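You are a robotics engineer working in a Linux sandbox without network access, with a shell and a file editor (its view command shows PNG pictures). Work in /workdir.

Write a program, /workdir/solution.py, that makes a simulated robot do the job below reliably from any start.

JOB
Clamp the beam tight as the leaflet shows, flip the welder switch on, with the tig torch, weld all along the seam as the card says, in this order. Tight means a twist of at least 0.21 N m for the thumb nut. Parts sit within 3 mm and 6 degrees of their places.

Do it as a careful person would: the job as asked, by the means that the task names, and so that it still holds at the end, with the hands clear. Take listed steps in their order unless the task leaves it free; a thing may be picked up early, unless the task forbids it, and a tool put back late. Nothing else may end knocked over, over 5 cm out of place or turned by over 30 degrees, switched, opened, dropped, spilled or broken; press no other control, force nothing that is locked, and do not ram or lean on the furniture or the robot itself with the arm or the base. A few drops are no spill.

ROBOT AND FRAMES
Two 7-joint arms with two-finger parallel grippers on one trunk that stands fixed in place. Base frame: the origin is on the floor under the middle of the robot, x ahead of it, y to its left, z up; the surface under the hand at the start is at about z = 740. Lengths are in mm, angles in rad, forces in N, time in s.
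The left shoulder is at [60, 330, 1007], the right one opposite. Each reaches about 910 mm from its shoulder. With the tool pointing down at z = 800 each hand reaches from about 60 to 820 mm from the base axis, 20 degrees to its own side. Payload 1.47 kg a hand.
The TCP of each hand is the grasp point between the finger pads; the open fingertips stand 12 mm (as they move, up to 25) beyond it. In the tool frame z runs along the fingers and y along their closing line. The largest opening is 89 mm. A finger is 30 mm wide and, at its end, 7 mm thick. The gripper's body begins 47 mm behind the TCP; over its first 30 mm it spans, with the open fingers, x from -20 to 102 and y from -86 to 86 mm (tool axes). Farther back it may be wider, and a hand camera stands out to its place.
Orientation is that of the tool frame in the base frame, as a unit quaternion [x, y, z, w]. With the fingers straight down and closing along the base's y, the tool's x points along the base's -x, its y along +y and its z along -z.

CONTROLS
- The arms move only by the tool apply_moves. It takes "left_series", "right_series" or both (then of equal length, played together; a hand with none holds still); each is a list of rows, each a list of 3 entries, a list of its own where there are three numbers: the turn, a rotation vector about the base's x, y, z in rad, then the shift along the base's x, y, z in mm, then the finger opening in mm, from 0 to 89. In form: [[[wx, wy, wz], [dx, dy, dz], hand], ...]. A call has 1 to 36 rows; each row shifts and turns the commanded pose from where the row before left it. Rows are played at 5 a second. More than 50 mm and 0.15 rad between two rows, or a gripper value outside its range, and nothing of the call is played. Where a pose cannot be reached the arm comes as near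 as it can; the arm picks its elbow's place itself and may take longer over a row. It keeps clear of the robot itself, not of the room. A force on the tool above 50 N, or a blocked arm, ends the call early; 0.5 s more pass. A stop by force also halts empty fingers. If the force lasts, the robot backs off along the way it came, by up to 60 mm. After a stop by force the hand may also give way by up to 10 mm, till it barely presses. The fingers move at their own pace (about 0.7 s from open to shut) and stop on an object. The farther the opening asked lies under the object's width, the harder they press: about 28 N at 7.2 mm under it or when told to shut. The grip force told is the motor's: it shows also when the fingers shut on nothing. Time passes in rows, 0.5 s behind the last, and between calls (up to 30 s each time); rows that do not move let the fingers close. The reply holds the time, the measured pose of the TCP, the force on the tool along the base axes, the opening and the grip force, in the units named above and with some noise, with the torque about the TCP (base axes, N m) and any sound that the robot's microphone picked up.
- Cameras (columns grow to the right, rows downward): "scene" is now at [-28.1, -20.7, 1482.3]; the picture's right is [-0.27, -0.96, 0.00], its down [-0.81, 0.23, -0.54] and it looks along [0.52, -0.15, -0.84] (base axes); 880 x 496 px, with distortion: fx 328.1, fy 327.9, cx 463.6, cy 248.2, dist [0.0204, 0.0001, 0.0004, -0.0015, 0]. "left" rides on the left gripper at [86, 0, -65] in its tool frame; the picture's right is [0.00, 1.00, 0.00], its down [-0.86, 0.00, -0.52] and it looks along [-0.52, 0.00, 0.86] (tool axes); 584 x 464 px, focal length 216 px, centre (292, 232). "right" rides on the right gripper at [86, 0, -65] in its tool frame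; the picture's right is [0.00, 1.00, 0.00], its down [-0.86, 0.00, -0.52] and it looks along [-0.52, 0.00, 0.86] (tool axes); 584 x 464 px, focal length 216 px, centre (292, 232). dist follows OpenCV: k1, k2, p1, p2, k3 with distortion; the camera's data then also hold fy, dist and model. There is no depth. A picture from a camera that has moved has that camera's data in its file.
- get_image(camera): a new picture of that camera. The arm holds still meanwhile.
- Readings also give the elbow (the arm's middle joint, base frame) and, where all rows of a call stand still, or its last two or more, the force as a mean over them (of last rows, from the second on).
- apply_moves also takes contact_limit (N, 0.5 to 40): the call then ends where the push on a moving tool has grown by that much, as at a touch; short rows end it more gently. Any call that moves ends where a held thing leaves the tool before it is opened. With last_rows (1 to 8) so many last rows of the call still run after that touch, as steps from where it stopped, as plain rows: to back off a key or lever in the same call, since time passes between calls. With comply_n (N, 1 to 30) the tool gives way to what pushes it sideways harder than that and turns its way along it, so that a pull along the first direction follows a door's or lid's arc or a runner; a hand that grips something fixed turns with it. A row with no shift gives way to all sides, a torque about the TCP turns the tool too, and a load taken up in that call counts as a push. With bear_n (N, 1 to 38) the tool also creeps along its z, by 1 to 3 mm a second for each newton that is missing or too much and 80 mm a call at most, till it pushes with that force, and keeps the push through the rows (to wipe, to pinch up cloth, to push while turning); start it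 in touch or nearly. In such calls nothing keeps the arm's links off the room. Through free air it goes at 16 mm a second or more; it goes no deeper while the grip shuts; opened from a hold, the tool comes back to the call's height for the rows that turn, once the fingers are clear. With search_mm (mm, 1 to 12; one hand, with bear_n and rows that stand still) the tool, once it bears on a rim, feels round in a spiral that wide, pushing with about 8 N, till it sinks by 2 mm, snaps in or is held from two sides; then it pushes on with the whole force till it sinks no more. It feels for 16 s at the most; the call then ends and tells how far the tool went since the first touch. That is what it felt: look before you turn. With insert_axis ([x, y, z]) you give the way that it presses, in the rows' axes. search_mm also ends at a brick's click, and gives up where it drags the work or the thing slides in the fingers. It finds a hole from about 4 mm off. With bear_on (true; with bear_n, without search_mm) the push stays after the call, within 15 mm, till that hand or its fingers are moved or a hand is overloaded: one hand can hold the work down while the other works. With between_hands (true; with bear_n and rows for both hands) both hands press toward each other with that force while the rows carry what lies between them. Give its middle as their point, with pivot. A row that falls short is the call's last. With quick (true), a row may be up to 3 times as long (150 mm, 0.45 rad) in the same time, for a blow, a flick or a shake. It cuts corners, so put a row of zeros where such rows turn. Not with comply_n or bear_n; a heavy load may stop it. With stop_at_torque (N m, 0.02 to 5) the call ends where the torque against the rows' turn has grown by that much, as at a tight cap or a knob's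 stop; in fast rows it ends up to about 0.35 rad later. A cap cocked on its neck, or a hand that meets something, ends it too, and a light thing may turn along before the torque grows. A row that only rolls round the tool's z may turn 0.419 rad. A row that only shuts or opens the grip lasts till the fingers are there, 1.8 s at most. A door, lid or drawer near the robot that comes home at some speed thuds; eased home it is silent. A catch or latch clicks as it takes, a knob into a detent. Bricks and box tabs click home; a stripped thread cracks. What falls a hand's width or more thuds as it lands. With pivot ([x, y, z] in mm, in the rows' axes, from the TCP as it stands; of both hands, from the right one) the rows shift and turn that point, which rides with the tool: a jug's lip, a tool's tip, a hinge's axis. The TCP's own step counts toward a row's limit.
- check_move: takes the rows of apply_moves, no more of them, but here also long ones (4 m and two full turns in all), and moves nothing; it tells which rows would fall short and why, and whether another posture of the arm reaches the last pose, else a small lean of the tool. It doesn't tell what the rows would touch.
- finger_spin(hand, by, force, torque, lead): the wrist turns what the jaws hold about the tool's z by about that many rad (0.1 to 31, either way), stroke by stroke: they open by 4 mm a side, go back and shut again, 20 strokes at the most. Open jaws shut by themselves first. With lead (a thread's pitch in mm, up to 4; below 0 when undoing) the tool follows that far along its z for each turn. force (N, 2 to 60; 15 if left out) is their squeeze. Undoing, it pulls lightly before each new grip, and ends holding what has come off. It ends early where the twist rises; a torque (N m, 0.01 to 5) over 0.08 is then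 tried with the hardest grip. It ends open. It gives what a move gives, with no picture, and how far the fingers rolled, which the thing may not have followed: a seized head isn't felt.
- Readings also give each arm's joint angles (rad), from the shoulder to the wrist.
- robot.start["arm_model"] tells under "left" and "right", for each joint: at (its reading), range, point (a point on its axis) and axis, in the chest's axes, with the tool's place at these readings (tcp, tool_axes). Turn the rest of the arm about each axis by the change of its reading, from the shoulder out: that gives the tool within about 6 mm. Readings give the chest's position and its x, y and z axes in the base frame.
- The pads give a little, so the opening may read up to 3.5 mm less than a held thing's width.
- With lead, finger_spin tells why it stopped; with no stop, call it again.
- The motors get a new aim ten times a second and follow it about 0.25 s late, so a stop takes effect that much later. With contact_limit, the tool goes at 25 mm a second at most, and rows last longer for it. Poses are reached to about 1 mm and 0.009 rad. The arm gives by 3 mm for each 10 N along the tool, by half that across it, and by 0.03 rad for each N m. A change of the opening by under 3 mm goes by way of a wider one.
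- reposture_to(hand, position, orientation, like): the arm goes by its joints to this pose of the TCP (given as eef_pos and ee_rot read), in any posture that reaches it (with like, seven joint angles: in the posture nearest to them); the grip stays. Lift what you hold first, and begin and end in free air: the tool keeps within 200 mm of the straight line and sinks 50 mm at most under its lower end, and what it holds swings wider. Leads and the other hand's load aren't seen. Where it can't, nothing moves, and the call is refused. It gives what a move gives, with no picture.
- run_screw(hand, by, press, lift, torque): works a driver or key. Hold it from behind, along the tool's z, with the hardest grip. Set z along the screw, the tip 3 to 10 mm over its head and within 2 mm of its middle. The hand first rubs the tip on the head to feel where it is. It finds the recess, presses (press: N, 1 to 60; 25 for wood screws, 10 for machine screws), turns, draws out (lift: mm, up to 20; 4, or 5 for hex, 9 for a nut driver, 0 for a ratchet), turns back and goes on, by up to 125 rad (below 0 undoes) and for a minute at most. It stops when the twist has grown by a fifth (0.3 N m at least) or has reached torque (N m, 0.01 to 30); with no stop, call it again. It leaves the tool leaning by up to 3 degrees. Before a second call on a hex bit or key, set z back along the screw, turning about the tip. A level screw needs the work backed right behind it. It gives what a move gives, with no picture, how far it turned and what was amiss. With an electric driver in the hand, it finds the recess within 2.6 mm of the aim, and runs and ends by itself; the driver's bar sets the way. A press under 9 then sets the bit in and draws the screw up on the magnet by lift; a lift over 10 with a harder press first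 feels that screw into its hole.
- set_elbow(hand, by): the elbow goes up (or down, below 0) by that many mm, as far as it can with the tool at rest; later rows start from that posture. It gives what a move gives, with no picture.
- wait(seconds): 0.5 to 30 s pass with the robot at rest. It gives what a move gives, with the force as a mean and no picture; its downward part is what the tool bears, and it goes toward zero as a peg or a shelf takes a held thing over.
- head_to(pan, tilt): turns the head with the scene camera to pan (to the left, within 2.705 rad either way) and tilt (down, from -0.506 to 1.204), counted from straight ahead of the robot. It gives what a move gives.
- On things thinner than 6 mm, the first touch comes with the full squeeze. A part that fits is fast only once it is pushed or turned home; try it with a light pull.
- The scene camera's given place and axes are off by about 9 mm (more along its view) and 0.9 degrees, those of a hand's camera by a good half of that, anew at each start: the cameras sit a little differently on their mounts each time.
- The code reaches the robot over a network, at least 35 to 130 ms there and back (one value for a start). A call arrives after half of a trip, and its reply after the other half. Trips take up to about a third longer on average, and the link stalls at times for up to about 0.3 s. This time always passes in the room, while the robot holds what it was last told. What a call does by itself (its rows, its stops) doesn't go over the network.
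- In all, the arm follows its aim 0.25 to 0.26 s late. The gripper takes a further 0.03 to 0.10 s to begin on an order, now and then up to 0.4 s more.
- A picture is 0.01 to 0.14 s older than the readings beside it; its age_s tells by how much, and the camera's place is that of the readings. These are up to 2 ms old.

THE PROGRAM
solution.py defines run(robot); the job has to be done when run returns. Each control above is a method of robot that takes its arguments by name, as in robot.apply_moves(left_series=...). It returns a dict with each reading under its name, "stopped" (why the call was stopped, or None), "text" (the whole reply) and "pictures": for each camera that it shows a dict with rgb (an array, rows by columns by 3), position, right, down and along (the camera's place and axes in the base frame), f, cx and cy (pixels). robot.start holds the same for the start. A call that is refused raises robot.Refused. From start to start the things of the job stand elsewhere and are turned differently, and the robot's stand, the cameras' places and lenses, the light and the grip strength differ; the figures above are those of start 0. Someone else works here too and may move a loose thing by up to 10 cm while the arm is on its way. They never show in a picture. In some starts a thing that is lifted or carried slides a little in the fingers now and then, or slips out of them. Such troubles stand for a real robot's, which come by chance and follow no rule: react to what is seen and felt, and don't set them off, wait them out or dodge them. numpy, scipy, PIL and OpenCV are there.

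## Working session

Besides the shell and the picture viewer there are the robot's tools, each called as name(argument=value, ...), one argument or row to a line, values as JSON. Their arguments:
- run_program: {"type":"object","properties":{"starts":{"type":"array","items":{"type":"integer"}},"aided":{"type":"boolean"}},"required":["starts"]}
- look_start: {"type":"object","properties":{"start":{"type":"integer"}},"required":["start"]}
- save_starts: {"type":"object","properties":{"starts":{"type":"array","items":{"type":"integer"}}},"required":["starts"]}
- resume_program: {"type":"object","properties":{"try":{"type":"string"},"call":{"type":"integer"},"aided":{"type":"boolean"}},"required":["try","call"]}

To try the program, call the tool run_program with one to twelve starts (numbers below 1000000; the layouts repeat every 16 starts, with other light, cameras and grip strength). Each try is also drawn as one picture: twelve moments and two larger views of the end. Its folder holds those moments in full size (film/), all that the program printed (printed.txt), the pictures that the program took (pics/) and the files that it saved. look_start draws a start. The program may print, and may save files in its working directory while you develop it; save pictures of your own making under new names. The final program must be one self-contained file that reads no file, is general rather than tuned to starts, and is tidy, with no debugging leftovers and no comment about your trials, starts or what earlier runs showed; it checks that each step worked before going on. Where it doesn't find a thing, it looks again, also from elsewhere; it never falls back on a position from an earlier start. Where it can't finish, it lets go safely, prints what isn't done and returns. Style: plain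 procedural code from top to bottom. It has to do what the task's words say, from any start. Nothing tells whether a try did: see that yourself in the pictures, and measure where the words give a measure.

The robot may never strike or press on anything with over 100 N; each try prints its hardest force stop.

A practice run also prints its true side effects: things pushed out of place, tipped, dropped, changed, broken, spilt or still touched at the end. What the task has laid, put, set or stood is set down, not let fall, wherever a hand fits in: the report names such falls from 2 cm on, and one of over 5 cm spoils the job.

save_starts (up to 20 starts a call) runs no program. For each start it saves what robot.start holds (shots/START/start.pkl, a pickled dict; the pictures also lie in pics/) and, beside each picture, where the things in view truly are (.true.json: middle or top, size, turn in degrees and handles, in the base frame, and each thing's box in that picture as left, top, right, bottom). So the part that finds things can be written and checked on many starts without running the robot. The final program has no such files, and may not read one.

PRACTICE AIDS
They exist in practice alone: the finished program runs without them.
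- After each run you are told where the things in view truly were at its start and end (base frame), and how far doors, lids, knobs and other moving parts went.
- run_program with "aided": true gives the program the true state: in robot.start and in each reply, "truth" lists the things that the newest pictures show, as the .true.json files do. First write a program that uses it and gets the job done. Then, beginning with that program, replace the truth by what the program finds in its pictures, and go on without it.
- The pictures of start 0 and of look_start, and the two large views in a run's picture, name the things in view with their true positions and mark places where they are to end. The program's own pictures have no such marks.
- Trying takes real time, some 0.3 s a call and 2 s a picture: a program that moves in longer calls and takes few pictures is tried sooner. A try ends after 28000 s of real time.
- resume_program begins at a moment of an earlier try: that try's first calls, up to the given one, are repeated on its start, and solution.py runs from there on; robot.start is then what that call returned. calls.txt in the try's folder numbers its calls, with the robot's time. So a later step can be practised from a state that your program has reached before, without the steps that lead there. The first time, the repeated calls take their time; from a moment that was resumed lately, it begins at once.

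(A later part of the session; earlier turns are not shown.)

View /workdir/v/a.png

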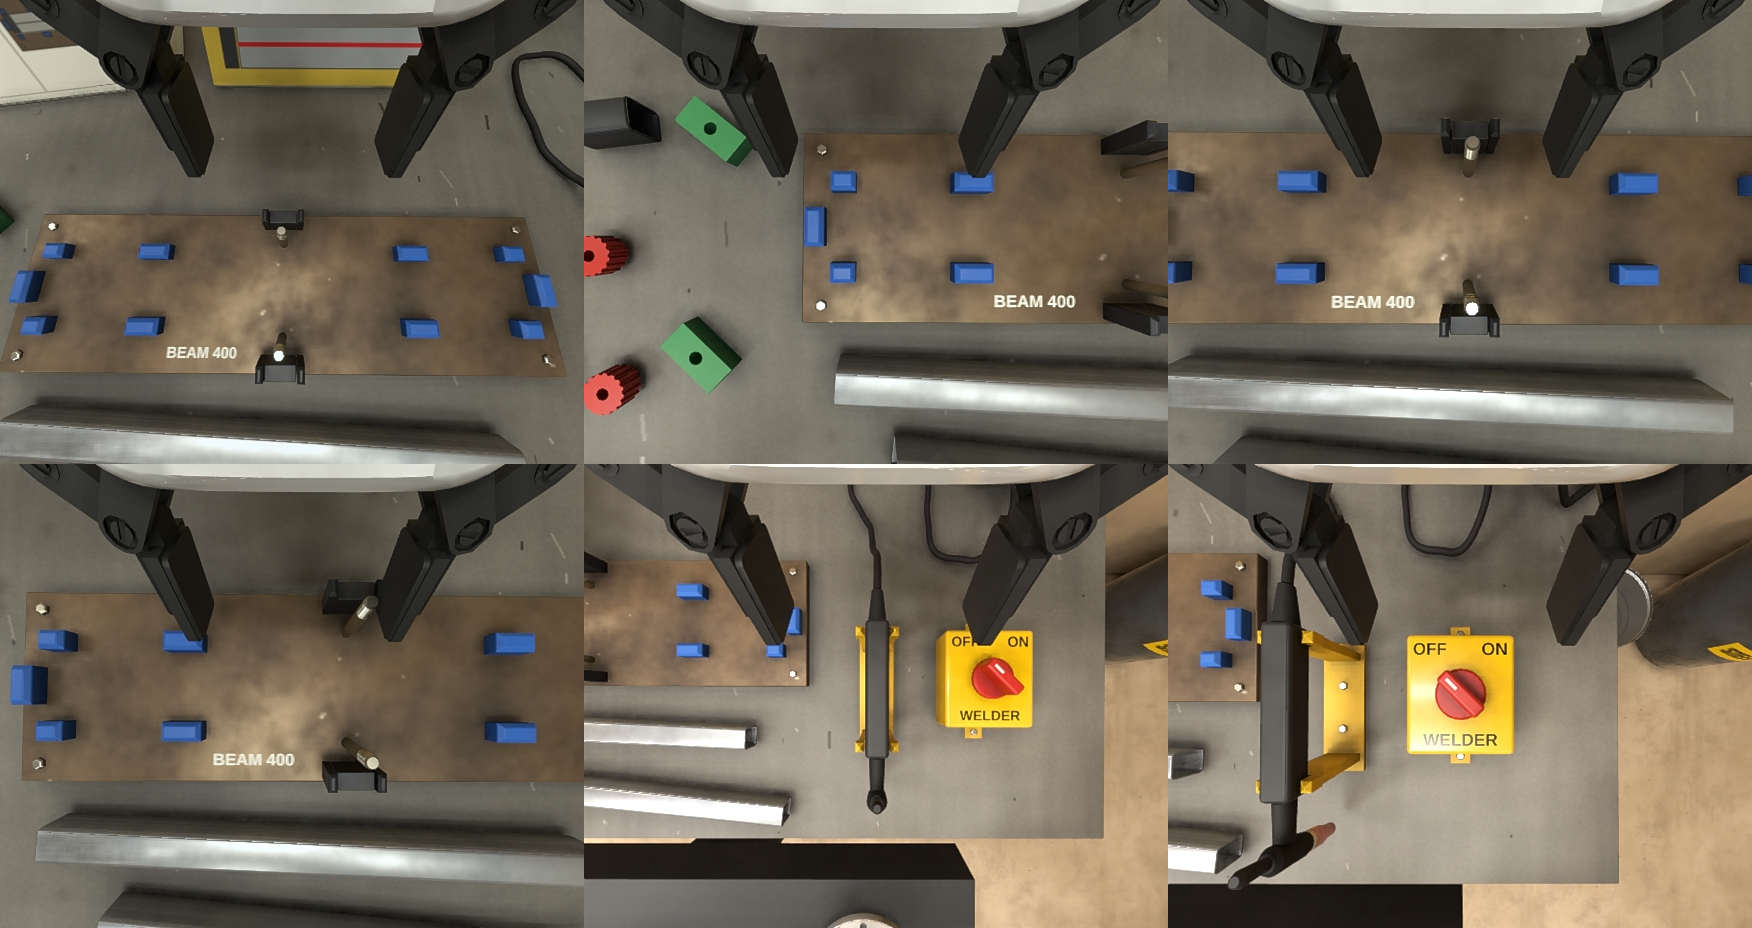

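```bash
cd /workdir; cat > dev/xlib.py <<'E'
import numpy as np, cv2, pickle, math, time
from scipy.spatial.transform import Rotation as Rot
S={}
DOWN=np.diag([-1.,1,-1])
def Rv(w): return cv2.Rodrigues(np.asarray(w,float))[0]
def Rz(a): return Rv([0,0,a])
def Ry(a): return Rv([0,a,0])
def Rx(a): return Rv([a,0,0])
def logR(R): return Rot.from_matrix(R).as_rotvec()
def init(robot):
    S['robot']=robot; S['r']=robot.start; S['g']={h:(89 if robot.start[h+'_grip_force']<3 else 0) for h in('left','right')}
    S['cmd']={h:[pos(h),rot(h)] for h in('left','right')}
    S['model']=robot.start.get('arm_model')
def pos(h): return np.array(S['r'][h+'_eef_pos'],float)
def rot(h): return Rot.from_quat(S['r'][h+'_ee_rot']).as_matrix()
def joints(h): return np.array(S['r'][h+'_joint angles'])
def extra(r): return [l for l in r['text'].split('\n') if not l.startswith(('left_','right_','chest','head','time','left joints','right joints'))]
def fk(h,q):
    m=S['model'][h]; R=np.eye(3); t=np.array([0,0,1007.]); P=[];A=[]
    for i in range(7):
        a=np.array(m['axis'][i]); p=np.array(m['point'][i])
        P.append(R@p+t); A.append(R@a)
        Ri=Rv(a*(q[i]-m['at'][i])); t=t+R@(p-Ri@p); R=R@Ri
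    return R@np.array(m['tcp'])+t, R@np.array(m['tool_axes']).T, np.array(P), np.array(A)
def ik(h,p,R,q0,fix=None):
    q=np.array(q0,float); lim=np.array(S['model'][h]['range'])
    for it in range(60):
        t,Rt,P,A=fk(h,q)
        e=np.r_[(p-t)/300,logR(R@Rt.T)]
        if np.linalg.norm(e)<1e-4: break
        J=np.r_[np.cross(A,t-P).T/300,A.T]
        if fix is not None: J[:,fix]=0
        d=J.T@np.linalg.solve(J@J.T+1e-3*np.eye(6),e)
        q+=d*min(1,.4/np.abs(d).max())
    q=(q+np.pi)%(2*np.pi)-np.pi
    return q, np.linalg.norm(e)<1e-3 and (q>lim[:,0]).all() and (q<lim[:,1]).all()
def natural(h,p,R):
    sg=-1 if h=='left' else 1
    az=math.atan2(p[1]+sg*330,p[0]-60)
    return ik(h,np.array(p,float),R,[sg*az,0.2,0,1.2,0,1.0,0],fix=2)
def sync(h): S['cmd'][h]=[pos(h),rot(h)]
def rep(h,p,R,q=None):
    if q is None:
        q,ok=natural(h,p,R)
        if not ok: print('no ik',q)
    try:
        r=S['robot'].reposture_to(hand=h,position=[float(x) for x in p],orientation=list(Rot.from_matrix(R).as_quat()),like=list(q))
    except S['robot'].Refused as e:
        print('REFUSED',e); return None
    S['r']=r; S['cmd'][h]=[np.array(p,float),R]
    print('rep',h,np.round(p,1),'err',np.round(pos(h)-p,1),np.round(logR(rot(h)@R.T),3),'t',r['time'],'like',np.round(q,2),'got',np.round(joints(h),2),extra(r))
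    return r
def play(h,rows,**k):
    r=S['robot'].apply_moves(**{h+'_series':rows},**k); S['r']=r
    for w,d,g in rows:
        S['cmd'][h]=[S['cmd'][h][0]+np.array(d),Rv(w)@S['cmd'][h][1]]
    if extra(r): print('   TEXT',r['stopped'],extra(r))
    if r['stopped'] or 'out of reach' in r['text'] or 'bear_n' in k or 'comply_n' in k: sync(h)
    return r
def rows_to(h,p,R,step=45):
    d=np.array(p,float)-S['cmd'][h][0]
    w=np.zeros(3) if R is None else logR(R@S['cmd'][h][1].T)
    n=max(1,math.ceil(np.linalg.norm(d)/step),math.ceil(np.linalg.norm(w)/.14))
    return [[list(w/n),list(d/n),S['g'][h]]]*n
def go(h,p,R=None,g=None,step=45,**k):
    if g is not None: S['g'][h]=g
    rows=rows_to(h,p,R,step)
    for i in range(0,len(rows),36):
        r=play(h,rows[i:i+36],**k)
        if r['stopped'] or 'out of reach' in r['text']: break
    print('go',h,np.round(p,1),'err',np.round(pos(h)-p,1),np.round(logR(rot(h)@S['cmd'][h][1].T),3),'t',r['time'],'F',r[h+'_wrist_force'],'w',r[h+'_grip_width'],'q',np.round(joints(h),2))
    return r
def grip(h,g,n=3):
    S['g'][h]=g; r=play(h,[[[0,0,0],[0,0,0],g]]*n)
    print('grip',g,'->',r[h+'_grip_width'],r[h+'_grip_force'],'F',r[h+'_wrist_force'],'T',r[h+'_wrist_torque'],'p',pos(h),'t',r['time'])
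    return r
def snap(cam,name):
    r=S['robot'].get_image(camera=cam)
    p=r['pictures'][cam]
    pickle.dump((p,{k:v for k,v in S['r'].items() if k!='pictures'},r.get('truth')),open(name+'.pkl','wb'))
    return r
def camtcp(c,R): return np.array(c)-R@np.array([86,0,-65.])
E
cat dev/xlib.py > solution.py; cat >> solution.py <<'E'
def run(robot):
    init(robot)
    J=np.array([465,-20,740.])
    rep('right',[300,-600,1100],DOWN)
    h='left'; k=0
    rep(h,J+[0,200,200],Rz(0.0)@DOWN)
    r=robot.check_move(left_series=[[[0,0,0],[0,-300,0],89],[[0,0,0],[0,-300,0],89],[[0,0,-3],[0,600,0],89]]); print(r)
    r=robot.check_move(left_series=[[[0,0,0],[0,-30,0],89]]); print({a:b for a,b in r.items() if a!='truth'})
    for (dx,dy,dz,yaw,pit) in [(0,200,200,0,0),(40,180,60,0,0),(-30,180,60,0,0),(20,190,60,0.8,0),(0,200,60,1.57,0),(0,140,60,1.57,0),(-20,180,70,2.4,0),(-30,180,60,3.1,0),(0,150,130,3.1,0),
            (0,0,200,3.1,0),(0,0,105,3.1,0),(0,0,105,2.3,0),(0,0,105,1.57,0),(0,-50,105,1.57,0),(-40,-50,105,1.57,-0.5),(-40,-50,75,1.57,-0.6),(-40,-50,110,1.57,0),(0,0,105,0.8,0),(0,0,105,0,0),(60,0,105,0,0),(0,0,250,0,0),(20,-180,130,0,0),(20,-180,60,0,0),(20,-180,200,0,0)]:
        R=Rz(yaw)@Ry(pit)@DOWN
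        go(h,J+[dx,dy,dz],R)
        r=robot.wait(seconds=0.5); S['r']=r; print('   after wait',np.round(pos(h)-S['cmd'][h][0],1))
        snap(h,f'L{k:02d}'); k+=1
    go(h,J+[0,350,200],DOWN); snap(h,f'L{k:02d}'); k+=1
    for p,yaw in [([368,301,800],0.82),([368,301,800],2.39),([443,377,800],1.5),([541,369,810],1.69)]:
        go(h,p,Rz(yaw)@DOWN); snap(h,f'L{k:02d}'); k+=1
    go(h,J+[-50,450,250],DOWN)
    for g in (60,30,24,0):
        grip(h,g); snap(h,f'G{g:02d}')
    grip(h,89)
    h='right'; k=0
    rep(h,J+[0,-250,220],Rz(-.5)@DOWN)
    for (dx,dy,dz,yaw,pit) in [(0,-200,200,0,0),(20,-170,80,0,0),(0,-170,80,-1.57,0),(-10,-170,80,-2.6,0),(-100,-230,150,-1.57,0),(-100,-260,120,-1.57,-0.5),(-170,-270,80,-1.57,-0.6),(-170,-270,150,-1.57,-0.3),(-100,-330,160,-1.57,0),(-65,-440,140,-1.57,0),(-65,-440,100,-0.8,0),(-65,-440,160,-0.8,0),(-80,-325,160,0,0),(-80,-325,160,-3.0,0)]:
        R=Rz(yaw)@Ry(pit)@DOWN
        go(h,J+[dx,dy,dz],R)
        snap(h,f'R{k:02d}'); k+=1
E
```

```text
(no output)
```

run_program(
  starts=[6],
  aided=true,
)

```text
start 6: the program ran to its end; ended at 132 s after 125 calls; force stops 0; side effects: none; picture: runs/003_start6/film.png
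truly, at the start (base frame, mm): long box tube middle [271.0, -44.0, 752.0], turned -96.0 degrees; run-off piece middle [541.0, 369.0, 752.0], turned -83.0 degrees; clamp strap middle [368.0, 301.0, 747.0], turned 137.0 degrees; long box tube middle [344.0, -2.0, 752.0], turned -93.0 degrees; run-off piece middle [345.0, 442.0, 752.0], turned 108.0 degrees; clamp strap middle [538.0, 294.0, 747.0], turned -39.0 degrees; thumb nut middle [344.0, 365.0, 748.0], turned -80.0 degrees; thumb nut middle [443.0, 377.0, 748.0], turned 73.0 degrees; welder switch middle [400.0, -460.0, 791.0], turned to 0.0 degrees (shut 0.0, open 90.0); tig torch middle [374.0, -345.0, 804.0], turned 0.0 degrees; beam jig middle [465.0, -20.0, 772.0], turned -90.0 degrees
truly, at the end (base frame, mm): long box tube middle [271.0, -44.0, 752.0], turned -96.0 degrees; run-off piece middle [541.0, 369.0, 752.0], turned -83.0 degrees; clamp strap middle [368.0, 301.0, 747.0], turned 137.0 degrees; long box tube middle [344.0, -2.0, 752.0], turned -93.0 degrees; run-off piece middle [345.0, 442.0, 752.0], turned 108.0 degrees; clamp strap middle [538.0, 294.0, 747.0], turned -39.0 degrees; thumb nut middle [344.0, 365.0, 748.0], turned -80.0 degrees; thumb nut middle [443.0, 377.0, 748.0], turned 73.0 degrees; welder switch middle [400.0, -460.0, 791.0], turned to 0.0 degrees (shut 0.0, open 90.0); tig torch middle [374.0, -345.0, 804.0], turned 0.0 degrees; beam jig middle [465.0, -20.0, 772.0], turned -90.0 degrees; tig lead middle [625.0, -376.0, 755.0]; leaflet middle [773.0, 331.0, 873.0], turned -81.0 degrees
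truly, parts that move: welder switch turns from 0 (shut) to 90 (open) degrees: 0 at the start, 0 to 0 on the way, 0 at the end
 94.6
grip 0 -> 0.0 23.2 F [1.0, -0.9, -0.3] T [-0.02, 0.01, -0.03] p [413.8 431.6 989.4] t 96.5
grip 89 -> 88.7 0.1 F [-0.3, 0.5, 0.7] T [0.0, 0.01, 0.0] p [413.8 431.6 989.4] t 98.4
rep right [ 465. -270.  960.] err [-0.2  0.2  0.3] [-0.004  0.001 -0.001] t 104.6 like [ 0.15 -0.19  0.    2.27 -0.    1.07 -2.49] got [ 0.2  -0.19 -0.05  2.26 -0.01  1.07 -2.48] []
go right [ 465. -220.  940.] err [0.  0.  0.4] [-0.006  0.002  0.006] t 106.0 F [-0.3, 0.0, -0.6] w 88.8 q [ 0.29 -0.13 -0.02  2.26 -0.01  1.01 -2.87]
go right [ 485. -190.  820.] err [-0.1  0.1  0.2] [-0.     0.004 -0.   ] t 107.2 F [0.5, -0.3, 0.7] w 88.8 q [ 0.31  0.16  0.01  2.31  0.    0.67 -2.82]
go right [ 465. -190.  820.] err [-0.3  0.8  0.3] [ 0.001 -0.004  0.001] t 110.3 F [0.2, 0.3, 0.6] w 88.8 q [ 0.42  0.1  -0.08  2.39  0.01  0.64 -1.25]
go right [ 455. -190.  820.] err [0.4 0.  0.2] [-0.002 -0.001 -0.003] t 112.7 F [0.5, 0.8, -1.0] w 88.8 q [ 0.46  0.08 -0.12  2.42  0.01  0.64 -0.21]
go right [ 365. -250.  890.] err [ 0.2 -0.2  0.3] [ 0.001  0.004 -0.002] t 115.0 F [0.6, 0.3, -0.3] w 88.8 q [ 0.47 -0.44 -0.21  2.68 -0.11  0.89 -1.22]
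go right [ 365. -280.  860.] err [ 1.  -0.1  1.1] [ 0.002 -0.003 -0.003] t 116.6 F [0.2, -0.5, -0.1] w 88.8 q [ 0.4  -0.21  0.04  2.61 -0.52  1.03 -0.79]
go right [ 295. -290.  820.] err [-0.2 -1.   1. ] [ 0.001 -0.002 -0.002] t 117.7 F [0.2, -0.2, 0.2] w 88.8 q [ 0.45 -0.26  0.13  2.82 -0.56  1.   -0.6 ]
go right [ 295. -290.  890.] err [ 0.5 -0.7  1.2] [ 0.002 -0.003 -0.003] t 119.0 F [-0.6, 0.1, 0.4] w 88.8 q [ 0.46 -0.67 -0.06  2.84 -0.34  1.12 -0.97]
go right [ 365. -350.  900.] err [ 1.4 -1.1  0.7] [ 0.003  0.    -0.004] t 120.3 F [0.1, -0.2, -0.5] w 88.8 q [ 0.4  -0.54 -0.46  2.69 -0.28  0.96 -1.41]
go right [ 400. -460.  880.] err [ 1.8 -0.7  0.9] [ 0.004 -0.001 -0.001] t 121.5 F [0.3, 1.1, 0.1] w 88.8 q [ 0.36 -0.3  -0.72  2.54 -0.26  0.84 -1.74]
go right [ 400. -460.  840.] err [ 0.1 -0.3 -0.6] [ 0.003  0.001 -0.004] t 123.4 F [0.7, 0.2, 0.8] w 88.8 q [ 0.55 -0.22 -0.94  2.59 -0.26  0.7  -2.51]
go right [ 400. -460.  900.] err [0.1 0.4 0.6] [ 0.003 -0.003 -0.006] t 124.5 F [0.7, -0.2, -0.6] w 88.8 q [ 0.48 -0.39 -0.82  2.51 -0.35  0.94 -2.42]
go right [ 385. -345.  900.] err [ 0.7  0.  -0.3] [-0.002 -0.004  0.   ] t 126.4 F [0.5, 0.0, 0.9] w 88.8 q [ 0.69 -0.53 -0.71  2.63 -0.42  0.97 -2.85]
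go right [ 385. -345.  900.] err [ 0.5  0.6 -0.1] [ 0.004  0.002 -0.006] t 131.6 F [-0.2, -0.1, 0.2] w 88.8 q [ 0.12 -0.41 -0.17  2.64 -0.08  0.91 -0.12]
```

```bash
cd /workdir/runs; cat $(ls -d */ | tail -1)printed.txt | cut -c1-420
```

```text
rep right [ 300 -600 1100] err [0.  0.1 0. ] [0.004 0.002 0.   ] t 6.1 like [-0.84 -0.39  0.    2.04 -0.    1.49  2.3 ] got [-0.81 -0.39 -0.03  2.04 -0.01  1.49  2.31] []
rep left [465. 180. 940.] err [ 0.3  0.1 -0.6] [0.    0.004 0.   ] t 7.4 like [ 0.35 -0.09  0.    2.23  0.    1.01 -2.79] got [ 0.36 -0.09 -0.    2.22  0.    1.01 -2.79] []
{'stopped': None, 'text': 'left hand would fall short: row 2, 3 (row 2: the arm is stretched; short by 178.0 mm and 0.0 rad; another posture of the arm reaches the last pose)', 'left hand would fall short': 'row 2, 3 (row 2: the arm is stretched; short by 178.0 mm and 0.0 rad; another posture of the arm reaches the last pose)', 'truth': [{'name': 'long box tube', 'centre': [271.0, -44.0, 752.0], 'size': [400.0, 25.0,
{'stopped': None, 'text': 'every row is in reach', 'every row is in reach': '', 'pictures': {}}
go left [465. 180. 940.] err [ 0.3 -0.3 -0.1] [0.    0.    0.002] t 8.3 F [0.4, -0.3, 0.1] w 88.9 q [ 0.36 -0.09 -0.    2.22  0.    1.01 -2.79]
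   after wait [ 0.4 -0.3 -0.1]
go left [505. 160. 800.] err [-0.7  0.5  0.3] [0.    0.002 0.002] t 10.9 F [0.1, 0.6, 0.4] w 88.9 q [ 0.35  0.28  0.01  2.21 -0.    0.65 -2.77]
   after wait [-1.2  0.6  0.2]
go left [435. 160. 800.] err [-0.9  0.2  0.7] [ 0.    -0.004  0.002] t 13.1 F [0.4, 0.0, -0.2] w 88.9 q [ 0.38  0.11  0.04  2.46 -0.01  0.57 -2.71]
   after wait [-0.3  0.2  0.9]
go left [485. 170. 800.] err [0.  0.4 0. ] [-0.001  0.002  0.001] t 16.1 F [-0.4, -0.4, 0.1] w 88.9 q [ 0.4   0.22 -0.04  2.3   0.02  0.62 -2.  ]
   after wait [-0.4  0.3  0. ]
go left [465. 180. 800.] err [-0.2  0.8 -0.3] [-0.001  0.001 -0.003] t 19.1 F [0.0, -0.2, 0.6] w 88.9 q [ 0.48  0.17 -0.12  2.38  0.04  0.59 -1.25]
   after wait [-0.2  0.8 -0.3]
go left [465. 120. 800.] err [ 0.4  0.2 -0.3] [ 0.     0.003 -0.002] t 21.3 F [0.0, 0.4, 0.9] w 88.9 q [ 0.55  0.23 -0.07  2.29  0.03  0.62 -1.12]
   after wait [ 0.   0.2 -0.4]
go left [445. 160. 810.] err [ 0.1  1.3 -0.2] [ 0.001 -0.003  0.007] t 24.2 F [0.3, 0.2, -0.2] w 88.9 q [ 0.58  0.11 -0.17  2.42  0.03  0.61 -0.34]
   after wait [ 0.1  1.  -0.4]
go left [435. 160. 800.] err [0.4 1.  0.3] [ 0.004 -0.     0.002] t 27.2 F [-0.6, 0.0, 0.1] w 88.9 q [ 0.63  0.11 -0.2   2.46  0.04  0.58  0.36]
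   after wait [0.3 1.  0.3]
go left [465. 130. 870.] err [-0.7  1.8  0.3] [ 0.004 -0.    -0.002] t 29.4 F [0.7, 0.0, -0.4] w 88.9 q [ 0.64  0.07 -0.18  2.26  0.01  0.82  0.4 ]
   after wait [-0.4  1.8  0.3]
go left [465. -20. 940.] err [0.4 1.8 0. ] [ 0.006 -0.    -0.   ] t 32.0 F [1.1, -0.1, 0.2] w 88.9 q [ 0.86  0.24 -0.16  1.82  0.04  1.09  0.64]
   after wait [ 0.1  1.3 -0.2]
go left [465. -20. 845.] err [-0.2  1.3 -0.6] [ 0.004 -0.    -0.002] t 34.4 F [-0.5, -0.6, -0.1] w 88.9 q [ 0.84  0.36 -0.14  1.94  0.06  0.84  0.62]
   after wait [-0.7  1.3 -0.8]
go left [465. -20. 845.] err [0.1 0.4 0.1] [ 0.003  0.003 -0.006] t 37.4 F [-0.3, 0.4, 0.3] w 88.9 q [ 0.72  0.36 -0.    1.94  0.    0.85 -0.14]
   after wait [-0.1  0.3 -0.1]
go left [465. -20. 845.] err [ 0.3  0.9 -0.3] [ 0.     0.003 -0.002] t 40.3 F [-0.4, -0.1, -0.1] w 88.9 q [ 0.61  0.36  0.12  1.94 -0.05  0.84 -0.83]
   after wait [ 0.5  0.9 -0.3]
go left [465. -70. 845.] err [0.5 0.9 0.6] [0.001 0.001 0.001] t 42.5 F [0.0, 0.8, -0.4] w 88.9 q [ 0.7   0.46  0.09  1.78 -0.05  0.9  -0.76]
   after wait [0.5 0.9 0.6]
go left [425. -70. 845.] err [1.  1.  1.1] [-0.003 -0.007  0.006] t 45.1 F [0.3, 0.2, -0.3] w 88.9 q [ 0.94  0.7   0.02  1.4  -0.3   1.47 -0.52]
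   after wait [-0.2  0.9  0.3]
go left [425. -70. 815.] err [-0.1  0.9  0.2] [-0.003  0.003  0.002] t 47.8 F [0.1, 0.9, 0.0] w 88.9 q [ 0.97  0.83  0.01  1.29 -0.32  1.54 -0.5 ]
   after wait [0.1 0.8 1.2]
go left [425. -70. 850.] err [-0.1  0.5 -0.3] [ 0.001 -0.001 -0.005] t 51.4 F [-0.8, -0.1, -0.2] w 88.9 q [ 0.71  0.37  0.13  1.91 -0.06  0.86 -0.7 ]
   after wait [-0.1  0.5 -0.2]
go left [465. -20. 845.] err [-0.4  0.1  1. ] [ 0.002  0.001 -0.003] t 54.4 F [-0.7, -0.2, 0.1] w 88.9 q [ 0.5   0.37  0.23  1.94 -0.11  0.85 -1.56]
   after wait [-0.2  0.2  1.2]
go left [465. -20. 845.] err [0.2 0.4 0. ] [ 0.002 -0.002 -0.006] t 57.3 F [0.4, 0.3, 0.1] w 88.9 q [ 0.42  0.38  0.32  1.94 -0.16  0.85 -2.33]
   after wait [0.6 0.3 0.1]
go left [525. -20. 845.] err [0.1 0.8 0.3] [ 0.002 -0.    -0.004] t 59.5 F [-0.1, 1.0, -0.7] w 88.9 q [ 0.39  0.52  0.3   1.72 -0.18  0.93 -2.38]
   after wait [-0.3  0.8  0.2]
go left [465. -20. 990.] err [-0.6  0.5 -1.9] [ 0.002 -0.004 -0.004] t 62.1 F [0.9, 0.3, -0.3] w 88.9 q [ 0.38  0.22  0.37  1.73 -0.09  1.21 -2.37]
   after wait [ 0.6  0.2 -1. ]
go left [ 485. -200.  870.] err [1.7 0.  1.1] [ 0.    -0.002 -0.004] t 65.7 F [-0.1, 1.1, 0.4] w 88.9 q [ 0.72  0.88  0.32  1.05 -0.26  1.25 -2.13]
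   after wait [1.7 0.1 2.3]
go left [ 485. -200.  800.] err [ 0.8 -0.1  0.3] [ 0.002 -0.002 -0.004] t 68.6 F [-0.8, -0.1, 0.6] w 88.9 q [ 0.71  0.95  0.31  1.13 -0.29  1.1  -2.12]
   after wait [ 0.8 -0.1  0.4]
go left [ 485. -200.  940.] err [0.4 0.3 0.3] [ 0.002 -0.002 -0.004] t 72.0 F [-0.8, -0.8, -0.1] w 88.9 q [ 0.73  0.86  0.34  0.88 -0.26  1.43 -2.15]
   after wait [0.4 0.3 0.3]
go left [465. 330. 940.] err [-1.   0.5  0.6] [ 0.002 -0.002 -0.004] t 77.0 F [0.0, 0.9, -0.3] w 88.9 q [ 0.45 -0.21 -0.44  2.32 -0.1   1.01 -3.06]
go left [368 301 800] err [0.1 0.6 0.7] [-0.001 -0.003  0.005] t 79.0 F [-0.5, 0.6, -0.2] w 88.9 q [ 0.36 -0.2  -0.29  2.81 -0.12  0.52 -2.14]
go left [368 301 800] err [0.2 0.9 0. ] [0.003 0.001 0.002] t 82.1 F [0.0, -0.3, -0.6] w 88.9 q [ 0.16 -0.19 -0.07  2.81 -0.03  0.52 -0.64]
go left [443 377 800] err [0.2 1.3 0.5] [ 0.     0.003 -0.001] t 84.5 F [0.2, 0.4, 0.0] w 88.9 q [ 0.12  0.04 -0.24  2.54  0.02  0.56 -1.78]
go left [541 369 810] err [-0.9  1.5  0.5] [-0.001  0.001 -0.   ] t 86.5 F [0.3, -0.3, 0.0] w 88.9 q [ 0.13  0.28 -0.22  2.18  0.1   0.69 -1.61]
go left [415. 430. 990.] err [-1.1  1.4 -0.9] [ 0.002 -0.     0.004] t 89.8 F [-0.5, -1.5, 0.4] w 88.9 q [ 0.68 -0.55 -0.81  2.32 -0.41  1.25 -3.05]
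grip 60 -> 60.1 0.0 F [0.4, -0.3, -0.7] T [0.0, -0.01, 0.01] p [413.8 431.6 989.4] t 91.4
grip 30 -> 29.9 0.0 F [0.0, 0.0, 0.3] T [-0.04, 0.0, 0.0] p [413.8 431.6 989.4] t 93.1
grip 24 -> 24.1 0.1 F [0.1, 0.1, 0.5] T [-0.03, 0.01, 0.01] p [413.8 431.6 989.4] t 94.6
grip 0 -> 0.0 23.2 F [1.0, -0.9, -0.3] T [-0.02, 0.01, -0.03] p [413.8 431.6 989.4] t 96.5
grip 89 -> 88.7 0.1 F [-0.3, 0.5, 0.7] T [0.0, 0.01, 0.0] p [413.8 431.6 989.4] t 98.4
rep right [ 465. -270.  960.] err [-0.2  0.2  0.3] [-0.004  0.001 -0.001] t 104.6 like [ 0.15 -0.19  0.    2.27 -0.    1.07 -2.49] got [ 0.2  -0.19 -0.05  2.26 -0.01  1.07 -2.48] []
go right [ 465. -220.  940.] err [0.  0.  0.4] [-0.006  0.002  0.006] t 106.0 F [-0.3, 0.0, -0.6] w 88.8 q [ 0.29 -0.13 -0.02  2.26 -0.01  1.01 -2.87]
go right [ 485. -190.  820.] err [-0.1  0.1  0.2] [-0.     0.004 -0.   ] t 107.2 F [0.5, -0.3, 0.7] w 88.8 q [ 0.31  0.16  0.01  2.31  0.    0.67 -2.82]
go right [ 465. -190.  820.] err [-0.3  0.8  0.3] [ 0.001 -0.004  0.001] t 110.3 F [0.2, 0.3, 0.6] w 88.8 q [ 0.42  0.1  -0.08  2.39  0.01  0.64 -1.25]
go right [ 455. -190.  820.] err [0.4 0.  0.2] [-0.002 -0.001 -0.003] t 112.7 F [0.5, 0.8, -1.0] w 88.8 q [ 0.46  0.08 -0.12  2.42  0.01  0.64 -0.21]
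go right [ 365. -250.  890.] err [ 0.2 -0.2  0.3] [ 0.001  0.004 -0.002] t 115.0 F [0.6, 0.3, -0.3] w 88.8 q [ 0.47 -0.44 -0.21  2.68 -0.11  0.89 -1.22]
go right [ 365. -280.  860.] err [ 1.  -0.1  1.1] [ 0.002 -0.003 -0.003] t 116.6 F [0.2, -0.5, -0.1] w 88.8 q [ 0.4  -0.21  0.04  2.61 -0.52  1.03 -0.79]
go right [ 295. -290.  820.] err [-0.2 -1.   1. ] [ 0.001 -0.002 -0.002] t 117.7 F [0.2, -0.2, 0.2] w 88.8 q [ 0.45 -0.26  0.13  2.82 -0.56  1.   -0.6 ]
go right [ 295. -290.  890.] err [ 0.5 -0.7  1.2] [ 0.002 -0.003 -0.003] t 119.0 F [-0.6, 0.1, 0.4] w 88.8 q [ 0.46 -0.67 -0.06  2.84 -0.34  1.12 -0.97]
go right [ 365. -350.  900.] err [ 1.4 -1.1  0.7] [ 0.003  0.    -0.004] t 120.3 F [0.1, -0.2, -0.5] w 88.8 q [ 0.4  -0.54 -0.46  2.69 -0.28  0.96 -1.41]
go right [ 400. -460.  880.] err [ 1.8 -0.7  0.9] [ 0.004 -0.001 -0.001] t 121.5 F [0.3, 1.1, 0.1] w 88.8 q [ 0.36 -0.3  -0.72  2.54 -0.26  0.84 -1.74]
go right [ 400. -460.  840.] err [ 0.1 -0.3 -0.6] [ 0.003  0.001 -0.004] t 123.4 F [0.7, 0.2, 0.8] w 88.8 q [ 0.55 -0.22 -0.94  2.59 -0.26  0.7  -2.51]
go right [ 400. -460.  900.] err [0.1 0.4 0.6] [ 0.003 -0.003 -0.006] t 124.5 F [0.7, -0.2, -0.6] w 88.8 q [ 0.48 -0.39 -0.82  2.51 -0.35  0.94 -2.42]
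go right [ 385. -345.  900.] err [ 0.7  0.  -0.3] [-0.002 -0.004  0.   ] t 126.4 F [0.5, 0.0, 0.9] w 88.8 q [ 0.69 -0.53 -0.71  2.63 -0.42  0.97 -2.85]
go right [ 385. -345.  900.] err [ 0.5  0.6 -0.1] [ 0.004  0.002 -0.006] t 131.6 F [-0.2, -0.1, 0.2] w 88.8 q [ 0.12 -0.41 -0.17  2.64 -0.08  0.91 -0.12]
```

```bash
cd /workdir; cat > dev/mont.py <<'E'
import sys,pickle,numpy as np,cv2
def load(n):
    if n.endswith('.pkl'): return pickle.load(open(n,'rb'))[0]['rgb'][:,:,::-1].copy()
    return cv2.imread(n)
def mont(ims,out,cols=3,labels=None):
    h=max(i.shape[0] for i in ims); w=max(i.shape[1] for i in ims)
    rows=(len(ims)+cols-1)//cols
    M=np.zeros((rows*h,cols*w,3),np.uint8)
    for k,i in enumerate(ims):
        y,x=(k//cols)*h,(k%cols)*w
        M[y:y+i.shape[0],x:x+i.shape[1]]=i
        if labels: cv2.putText(M,labels[k],(x+4,y+16),0,.55,(0,255,255),2)
    cv2.imwrite(out,M)
if __name__=='__main__':
    a=sys.argv[1:]; cols=3; crop=None; z=1
    while a[0].startswith('-'):
        if a[0]=='-c': cols=int(a[1])
        if a[0]=='-r': crop=list(map(int,a[1].split(',')))
        if a[0]=='-z': z=float(a[1])
        a=a[2:]
    ims=[load(n) for n in a]
    if crop: ims=[i[crop[1]:crop[3],crop[0]:crop[2]] for i in ims]
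    if z!=1: ims=[cv2.resize(i,None,fx=z,fy=z,interpolation=cv2.INTER_CUBIC if z>1 else cv2.INTER_AREA) for i in ims]
    mont(ims,'/workdir/v/a.png',min(cols,len(ims)),[n.split('/')[-1][:-4] for n in a])
E
cd runs/003_start6; python3 ../../dev/mont.py L01.pkl L04.pkl L05.pkl L10.pkl L12.pkl L13.pkl L14.pkl L15.pkl L19.pkl L25.pkl L27.pkl L28.pkl
```

```text
(no output)
```

View /workdir/v/a.png

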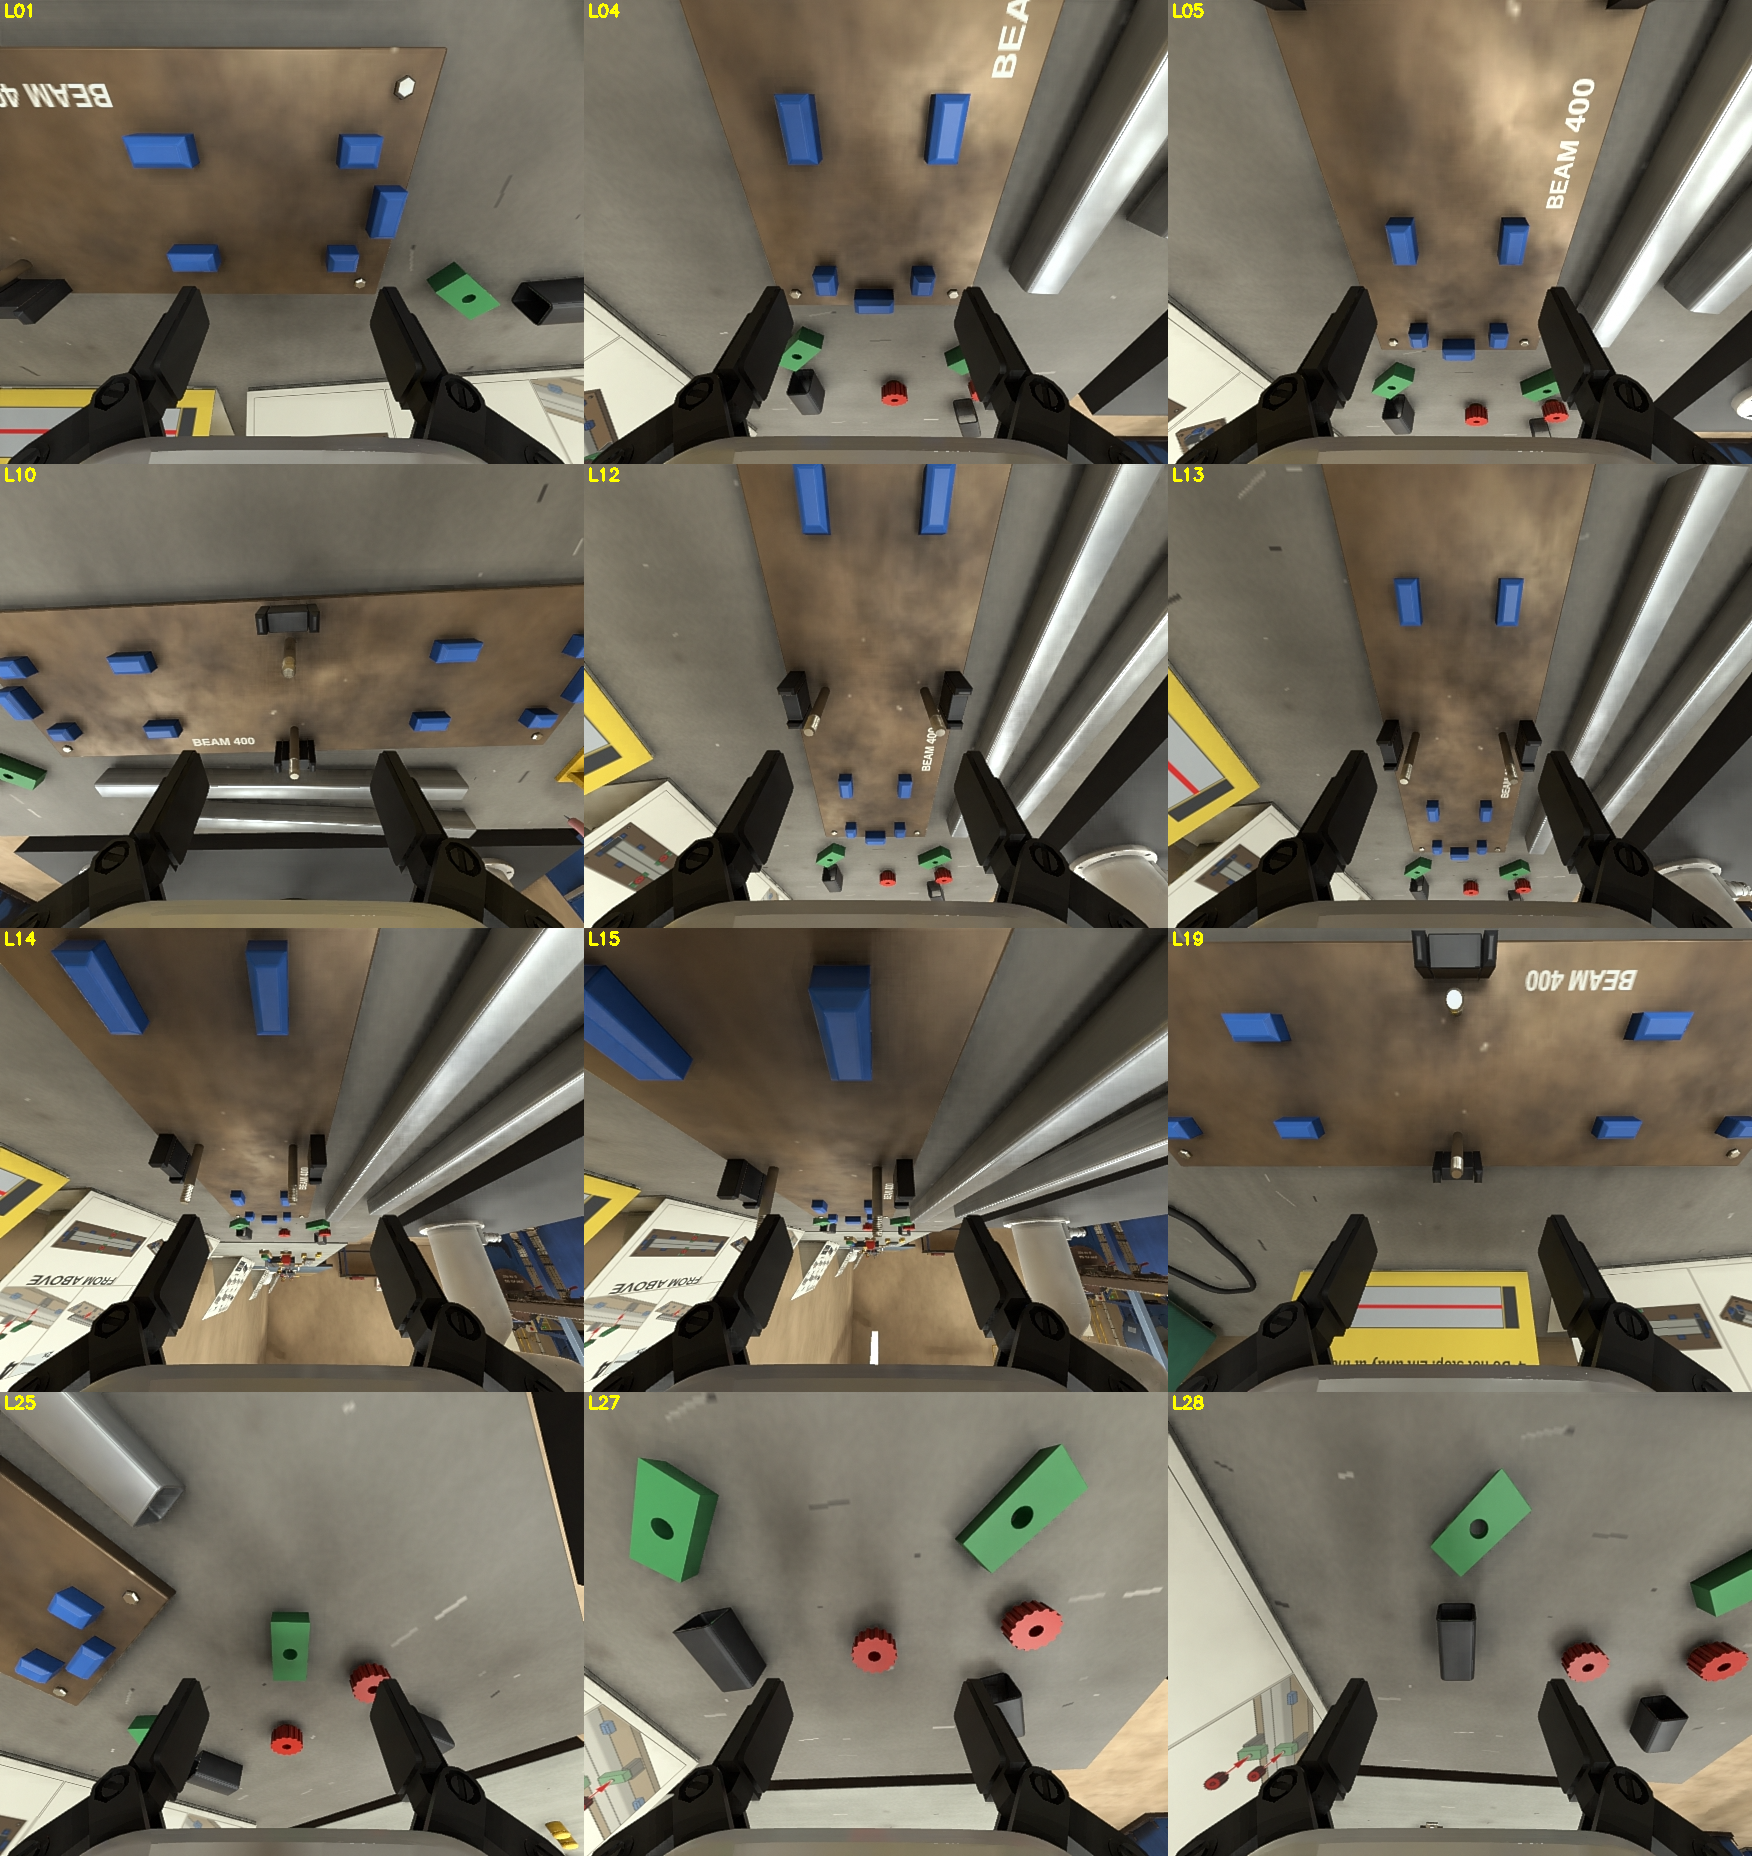

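```bash
cd /workdir; cat > dev/survey.py <<'E'
import pickle,glob,numpy as np,cv2
from scipy.spatial.transform import Rotation as Rot
from scipy.optimize import least_squares
from scipy.ndimage import map_coordinates
def Rv(w): return cv2.Rodrigues(np.asarray(w,float))[0]
a=np.arctan2(.517,.856)
RC=np.array([[0,1,0],[-np.cos(a),0,-np.sin(a)],[-np.sin(a),0,np.cos(a)]]).T
TC=np.array([86,0,-65.])
def load(n):
    p,r,t=pickle.load(open(n,'rb')); h='right' if n.split('/')[-1][0]=='R' else 'left'
    return dict(name=n.split('/')[-1][:-4],h=h,rgb=p['rgb'],c=np.array(p['position']),Rc=np.array([p['right'],p['down'],p['along']]).T,f=p['f'],p=np.array(r[h+'_eef_pos']),R=Rot.from_quat(r[h+'_ee_rot']).as_matrix())
def cam(v,m): return v['c']+v['Rc']@m[:3], v['Rc']@Rv(m[3:6]), v['f']*(1+(m[6] if len(m)>6 else 0))
def proj(v,m,X):
    c,R,f=cam(v,m); Y=(np.asarray(X,float)-c)@R
    return Y[...,:2]/np.maximum(Y[...,2:],1)*f+[291.5,231.5]
def locs(g):
    z0,z1,z2,ch,x1,y1,a1,b1,x2,y2,a2,b2,y3,a3,b3=g; out=[]
    L=[(sx*x1,sy*y1,a1,b1) for sx in(-1,1) for sy in(-1,1)]+[(sx*x2,sy*y2,a2,b2) for sx in(-1,1) for sy in(-1,1)]+[(0,sy*y3,a3,b3) for sy in(-1,1)]
    for x,y,a,b in L:
        out.append([[x+sx*(a-c),y+sy*(b-c),z] for z,c in((z0,0),(z1,0),(z2,ch)) for sx in(-1,1) for sy in(-1,1)])
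    return np.array(out)
def blue(rgb):
    f=rgb.astype(np.float32); return (f[...,2]-f[...,0])/(f.sum(2)+20)
def measure(v,m,W):
    B=blue(v['rgb']); f=v['rgb'].astype(np.float32); obs=[]
    for k,V in enumerate(W):
        uv=proj(v,m,V)
        if uv.min()<6 or uv[:,0].max()>577 or uv[:,1].max()>430: continue
        hi=cv2.convexHull(uv.astype(np.float32),returnPoints=False)[:,0]; cen=uv.mean(0)
        for i,j in zip(hi,np.roll(hi,-1)):
            d=uv[j]-uv[i]; L=np.linalg.norm(d)
            if L<3: continue
            n=np.array([d[1],-d[0]])/L
            if n@(uv[i]-cen)<0: n=-n
            for t in (np.arange(int(L/3))+.5)/int(L/3):
                p=uv[i]+t*d; s=np.arange(-3,3.01,.25); P=p+s[:,None]*n
                b=map_coordinates(B,P.T[::-1],order=1)
                col=np.array([map_coordinates(f[...,c],P.T[::-1],order=1) for c in range(3)]).T
                if b[0]<.15 or b[-1]>.05 or col[-1].sum()<130: continue
                w=np.linalg.norm(np.diff(col,axis=0)*[.55,.77,.33],axis=1); w=np.convolve(w,np.ones(5),'same')**4
                e=(w@(s[1:]-.125))/w.sum()
                obs.append((k,i,j,*(p+e*n)))
    return np.array(obs)
if __name__=='__main__':
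    vs=[load(n) for n in sorted(glob.glob('runs/003_start6/[LR]??.pkl'))]
    for v in vs[:3]+vs[10:13]+vs[-3:]: print(v['name'],np.round(v['R'].T@(v['c']-v['p']),2),np.round(Rot.from_matrix(RC.T@v['R'].T@v['Rc']).as_rotvec(),4))
    g=np.array([10,18,22,3,32,120,6,15,32,212.5,6,8,232,13,6.]); J=np.array([465,-20,740.])
    M={h:np.zeros(7) for h in('left','right')}
    # centroid pass
    for h in M:
        O=[]
        for v in vs:
            if v['h']!=h: continue
            n,l,st,ce=cv2.connectedComponentsWithStats((blue(v['rgb'])>.15).astype(np.uint8))
            ce=ce[1:][st[1:,4]>30]
            for k,V in enumerate(locs(g)+J):
                u=proj(v,M[h],V).mean(0)
                if len(ce):
                    d=np.linalg.norm(ce-u,axis=1)
                    if d.min()<16: O.append((v,V.mean(0),ce[d.argmin()]))
        r=least_squares(lambda m:np.concatenate([proj(v,m,X)-u for v,X,u in O]),np.zeros(6),loss='soft_l1'); M[h][:6]=r.x; print(h,r.x,np.median(abs(r.fun)))
    x=np.r_[M['left'],M['right'],0,0,0,g,0]
    def world(x): return locs(x[17:32])@Rv([0,0,x[16]]).T+J+[x[14],x[15],0]
    for it in range(4):
        W=world(x); OB=[(v,measure(v,x[:7] if v['h']=='left' else x[7:14],W)) for v in vs]; OB=[(v,o) for v,o in OB if len(o)]
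        def res(x,split=False):
            W=world(x); out=[]
            for v,o in OB:
                uv=proj(v,x[:7] if v['h']=='left' else x[7:14],W); k,i,j=o[:,:3].astype(int).T
                d=uv[k,j]-uv[k,i]; n=np.c_[d[:,1],-d[:,0]]/np.linalg.norm(d,axis=1)[:,None]
                out.append(((o[:,3:]-uv[k,i])*n).sum(1)-x[32])
            return out if split else np.concatenate(out)
        r=least_squares(res,x,loss='soft_l1',f_scale=.3,x_scale='jac'); x=r.x
        np.set_printoptions(precision=4,suppress=True); print(np.std(r.fun),len(r.fun),x)
    print([(v['name'],round(float(np.std(e)),2)) for (v,o),e in zip(OB,res(x,True))])
    np.save('dev/cal6.npy',x)
E
python3 dev/survey.py; cd runs/003_start6; python3 ../../dev/mont.py R04.pkl R05.pkl R06.pkl R08.pkl R10.pkl R13.pkl
```

```text
L00 [ 86.2  -0.3 -64.8] [-0.0018  0.0011  0.0005]
L01 [ 86.    -0.23 -64.9 ] [-0.0018 -0.      0.0021]
L02 [ 8.60e+01 -3.00e-02 -6.45e+01] [-0.0016  0.0001  0.0018]
L10 [ 8.669e+01 -7.000e-02 -6.501e+01] [ 0.0017 -0.0006  0.0005]
L11 [ 8.698e+01  2.000e-02 -6.479e+01] [-0.0006 -0.0013 -0.0008]
L12 [ 86.4   -0.12 -65.  ] [-0.0015 -0.0029 -0.0001]
R11 [ 86.61  -0.12 -64.42] [0.0007 0.0008 0.0009]
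R12 [ 86.24   0.67 -64.75] [-0.0004  0.0002  0.0018]
R13 [ 86.11  -0.47 -64.25] [ 0.0019 -0.0001 -0.0008]
left [ 1.81520248e+00 -5.44154993e+00 -1.72937442e+00 -5.95601053e-03
 -3.67371933e-03 -3.51154076e-03] 0.544192596226722
right [ 9.95640071e-01  3.18437643e-01  3.22513731e+00  9.19243572e-03
  1.41377461e-03 -2.96359582e-03] 0.5966656325838713
0.7369509594960352 3523 [  1.6753  -5.5006  -3.1315  -0.0088  -0.003   -0.0035  -0.0006   2.1426
  -0.5252   1.6737   0.0023  -0.0044  -0.0027  -0.0021   0.3464   0.2088
  -0.0002  11.3726  21.5017  24.2549   2.0301  32.4395 119.9877   6.7868
  14.275   32.4722 212.681    6.8394   8.8444 232.7426  14.0347   6.8798
  -0.5697]
0.5681081313288033 5609 [  1.5636  -5.5347  -3.3106  -0.0095  -0.0027  -0.0034  -0.001    2.2468
  -0.6036   1.3728   0.0009  -0.005   -0.0022  -0.002    0.4613   0.2577
  -0.0002  11.6897  22.0971  24.7648   2.0357  32.5759 119.9701   7.0752
  14.1616  32.5488 212.7694   7.0779   9.0792 232.9255  14.1458   7.0369
  -0.5939]
0.5204569237244334 5695 [  1.5916  -5.4789  -3.4105  -0.0095  -0.0029  -0.0034  -0.0009   2.2209
  -0.4614   1.4086   0.0013  -0.005   -0.0021  -0.0026   0.467    0.259
  -0.0001  11.8142  22.2288  24.9256   2.1414  32.5798 119.9726   7.0995
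  14.1357  32.5714 212.7935   7.1026   9.0849 232.9476  14.13     7.039
  -0.5594]
0.5174822636393429 5702 [  1.597   -5.45    -3.4473  -0.0095  -0.0029  -0.0034  -0.0009   2.223
  -0.411    1.4402   0.0014  -0.005   -0.002   -0.003    0.4683   0.2602
  -0.0001  11.8674  22.2855  25.0098   2.1734  32.5788 119.9736   7.1037
  14.1336  32.5743 212.7982   7.1094   9.0832 232.9508  14.1272   7.0364
  -0.5606]
[('L00', 0.72), ('L01', 0.35), ('L02', 0.37), ('L03', 0.43), ('L04', 0.32), ('L05', 0.45), ('L06', 0.4), ('L07', 0.37), ('L08', 0.38), ('L09', 0.47), ('L10', 0.39), ('L11', 0.47), ('L12', 0.55), ('L13', 0.47), ('L14', 0.46), ('L15', 0.83), ('L16', 0.45), ('L17', 0.32), ('L18', 0.48), ('L19', 0.39), ('L20', 0.61), ('L21', 0.65), ('L22', 0.48), ('L23', 0.64), ('L24', 0.57), ('L25', 0.47), ('R00', 0.6), ('R01', 0.77), ('R02', 0.42), ('R03', 0.75), ('R04', 0.48), ('R05', 0.35), ('R07', 0.46), ('R08', 0.55), ('R11', 0.32), ('R12', 0.46), ('R13', 0.56)]
```

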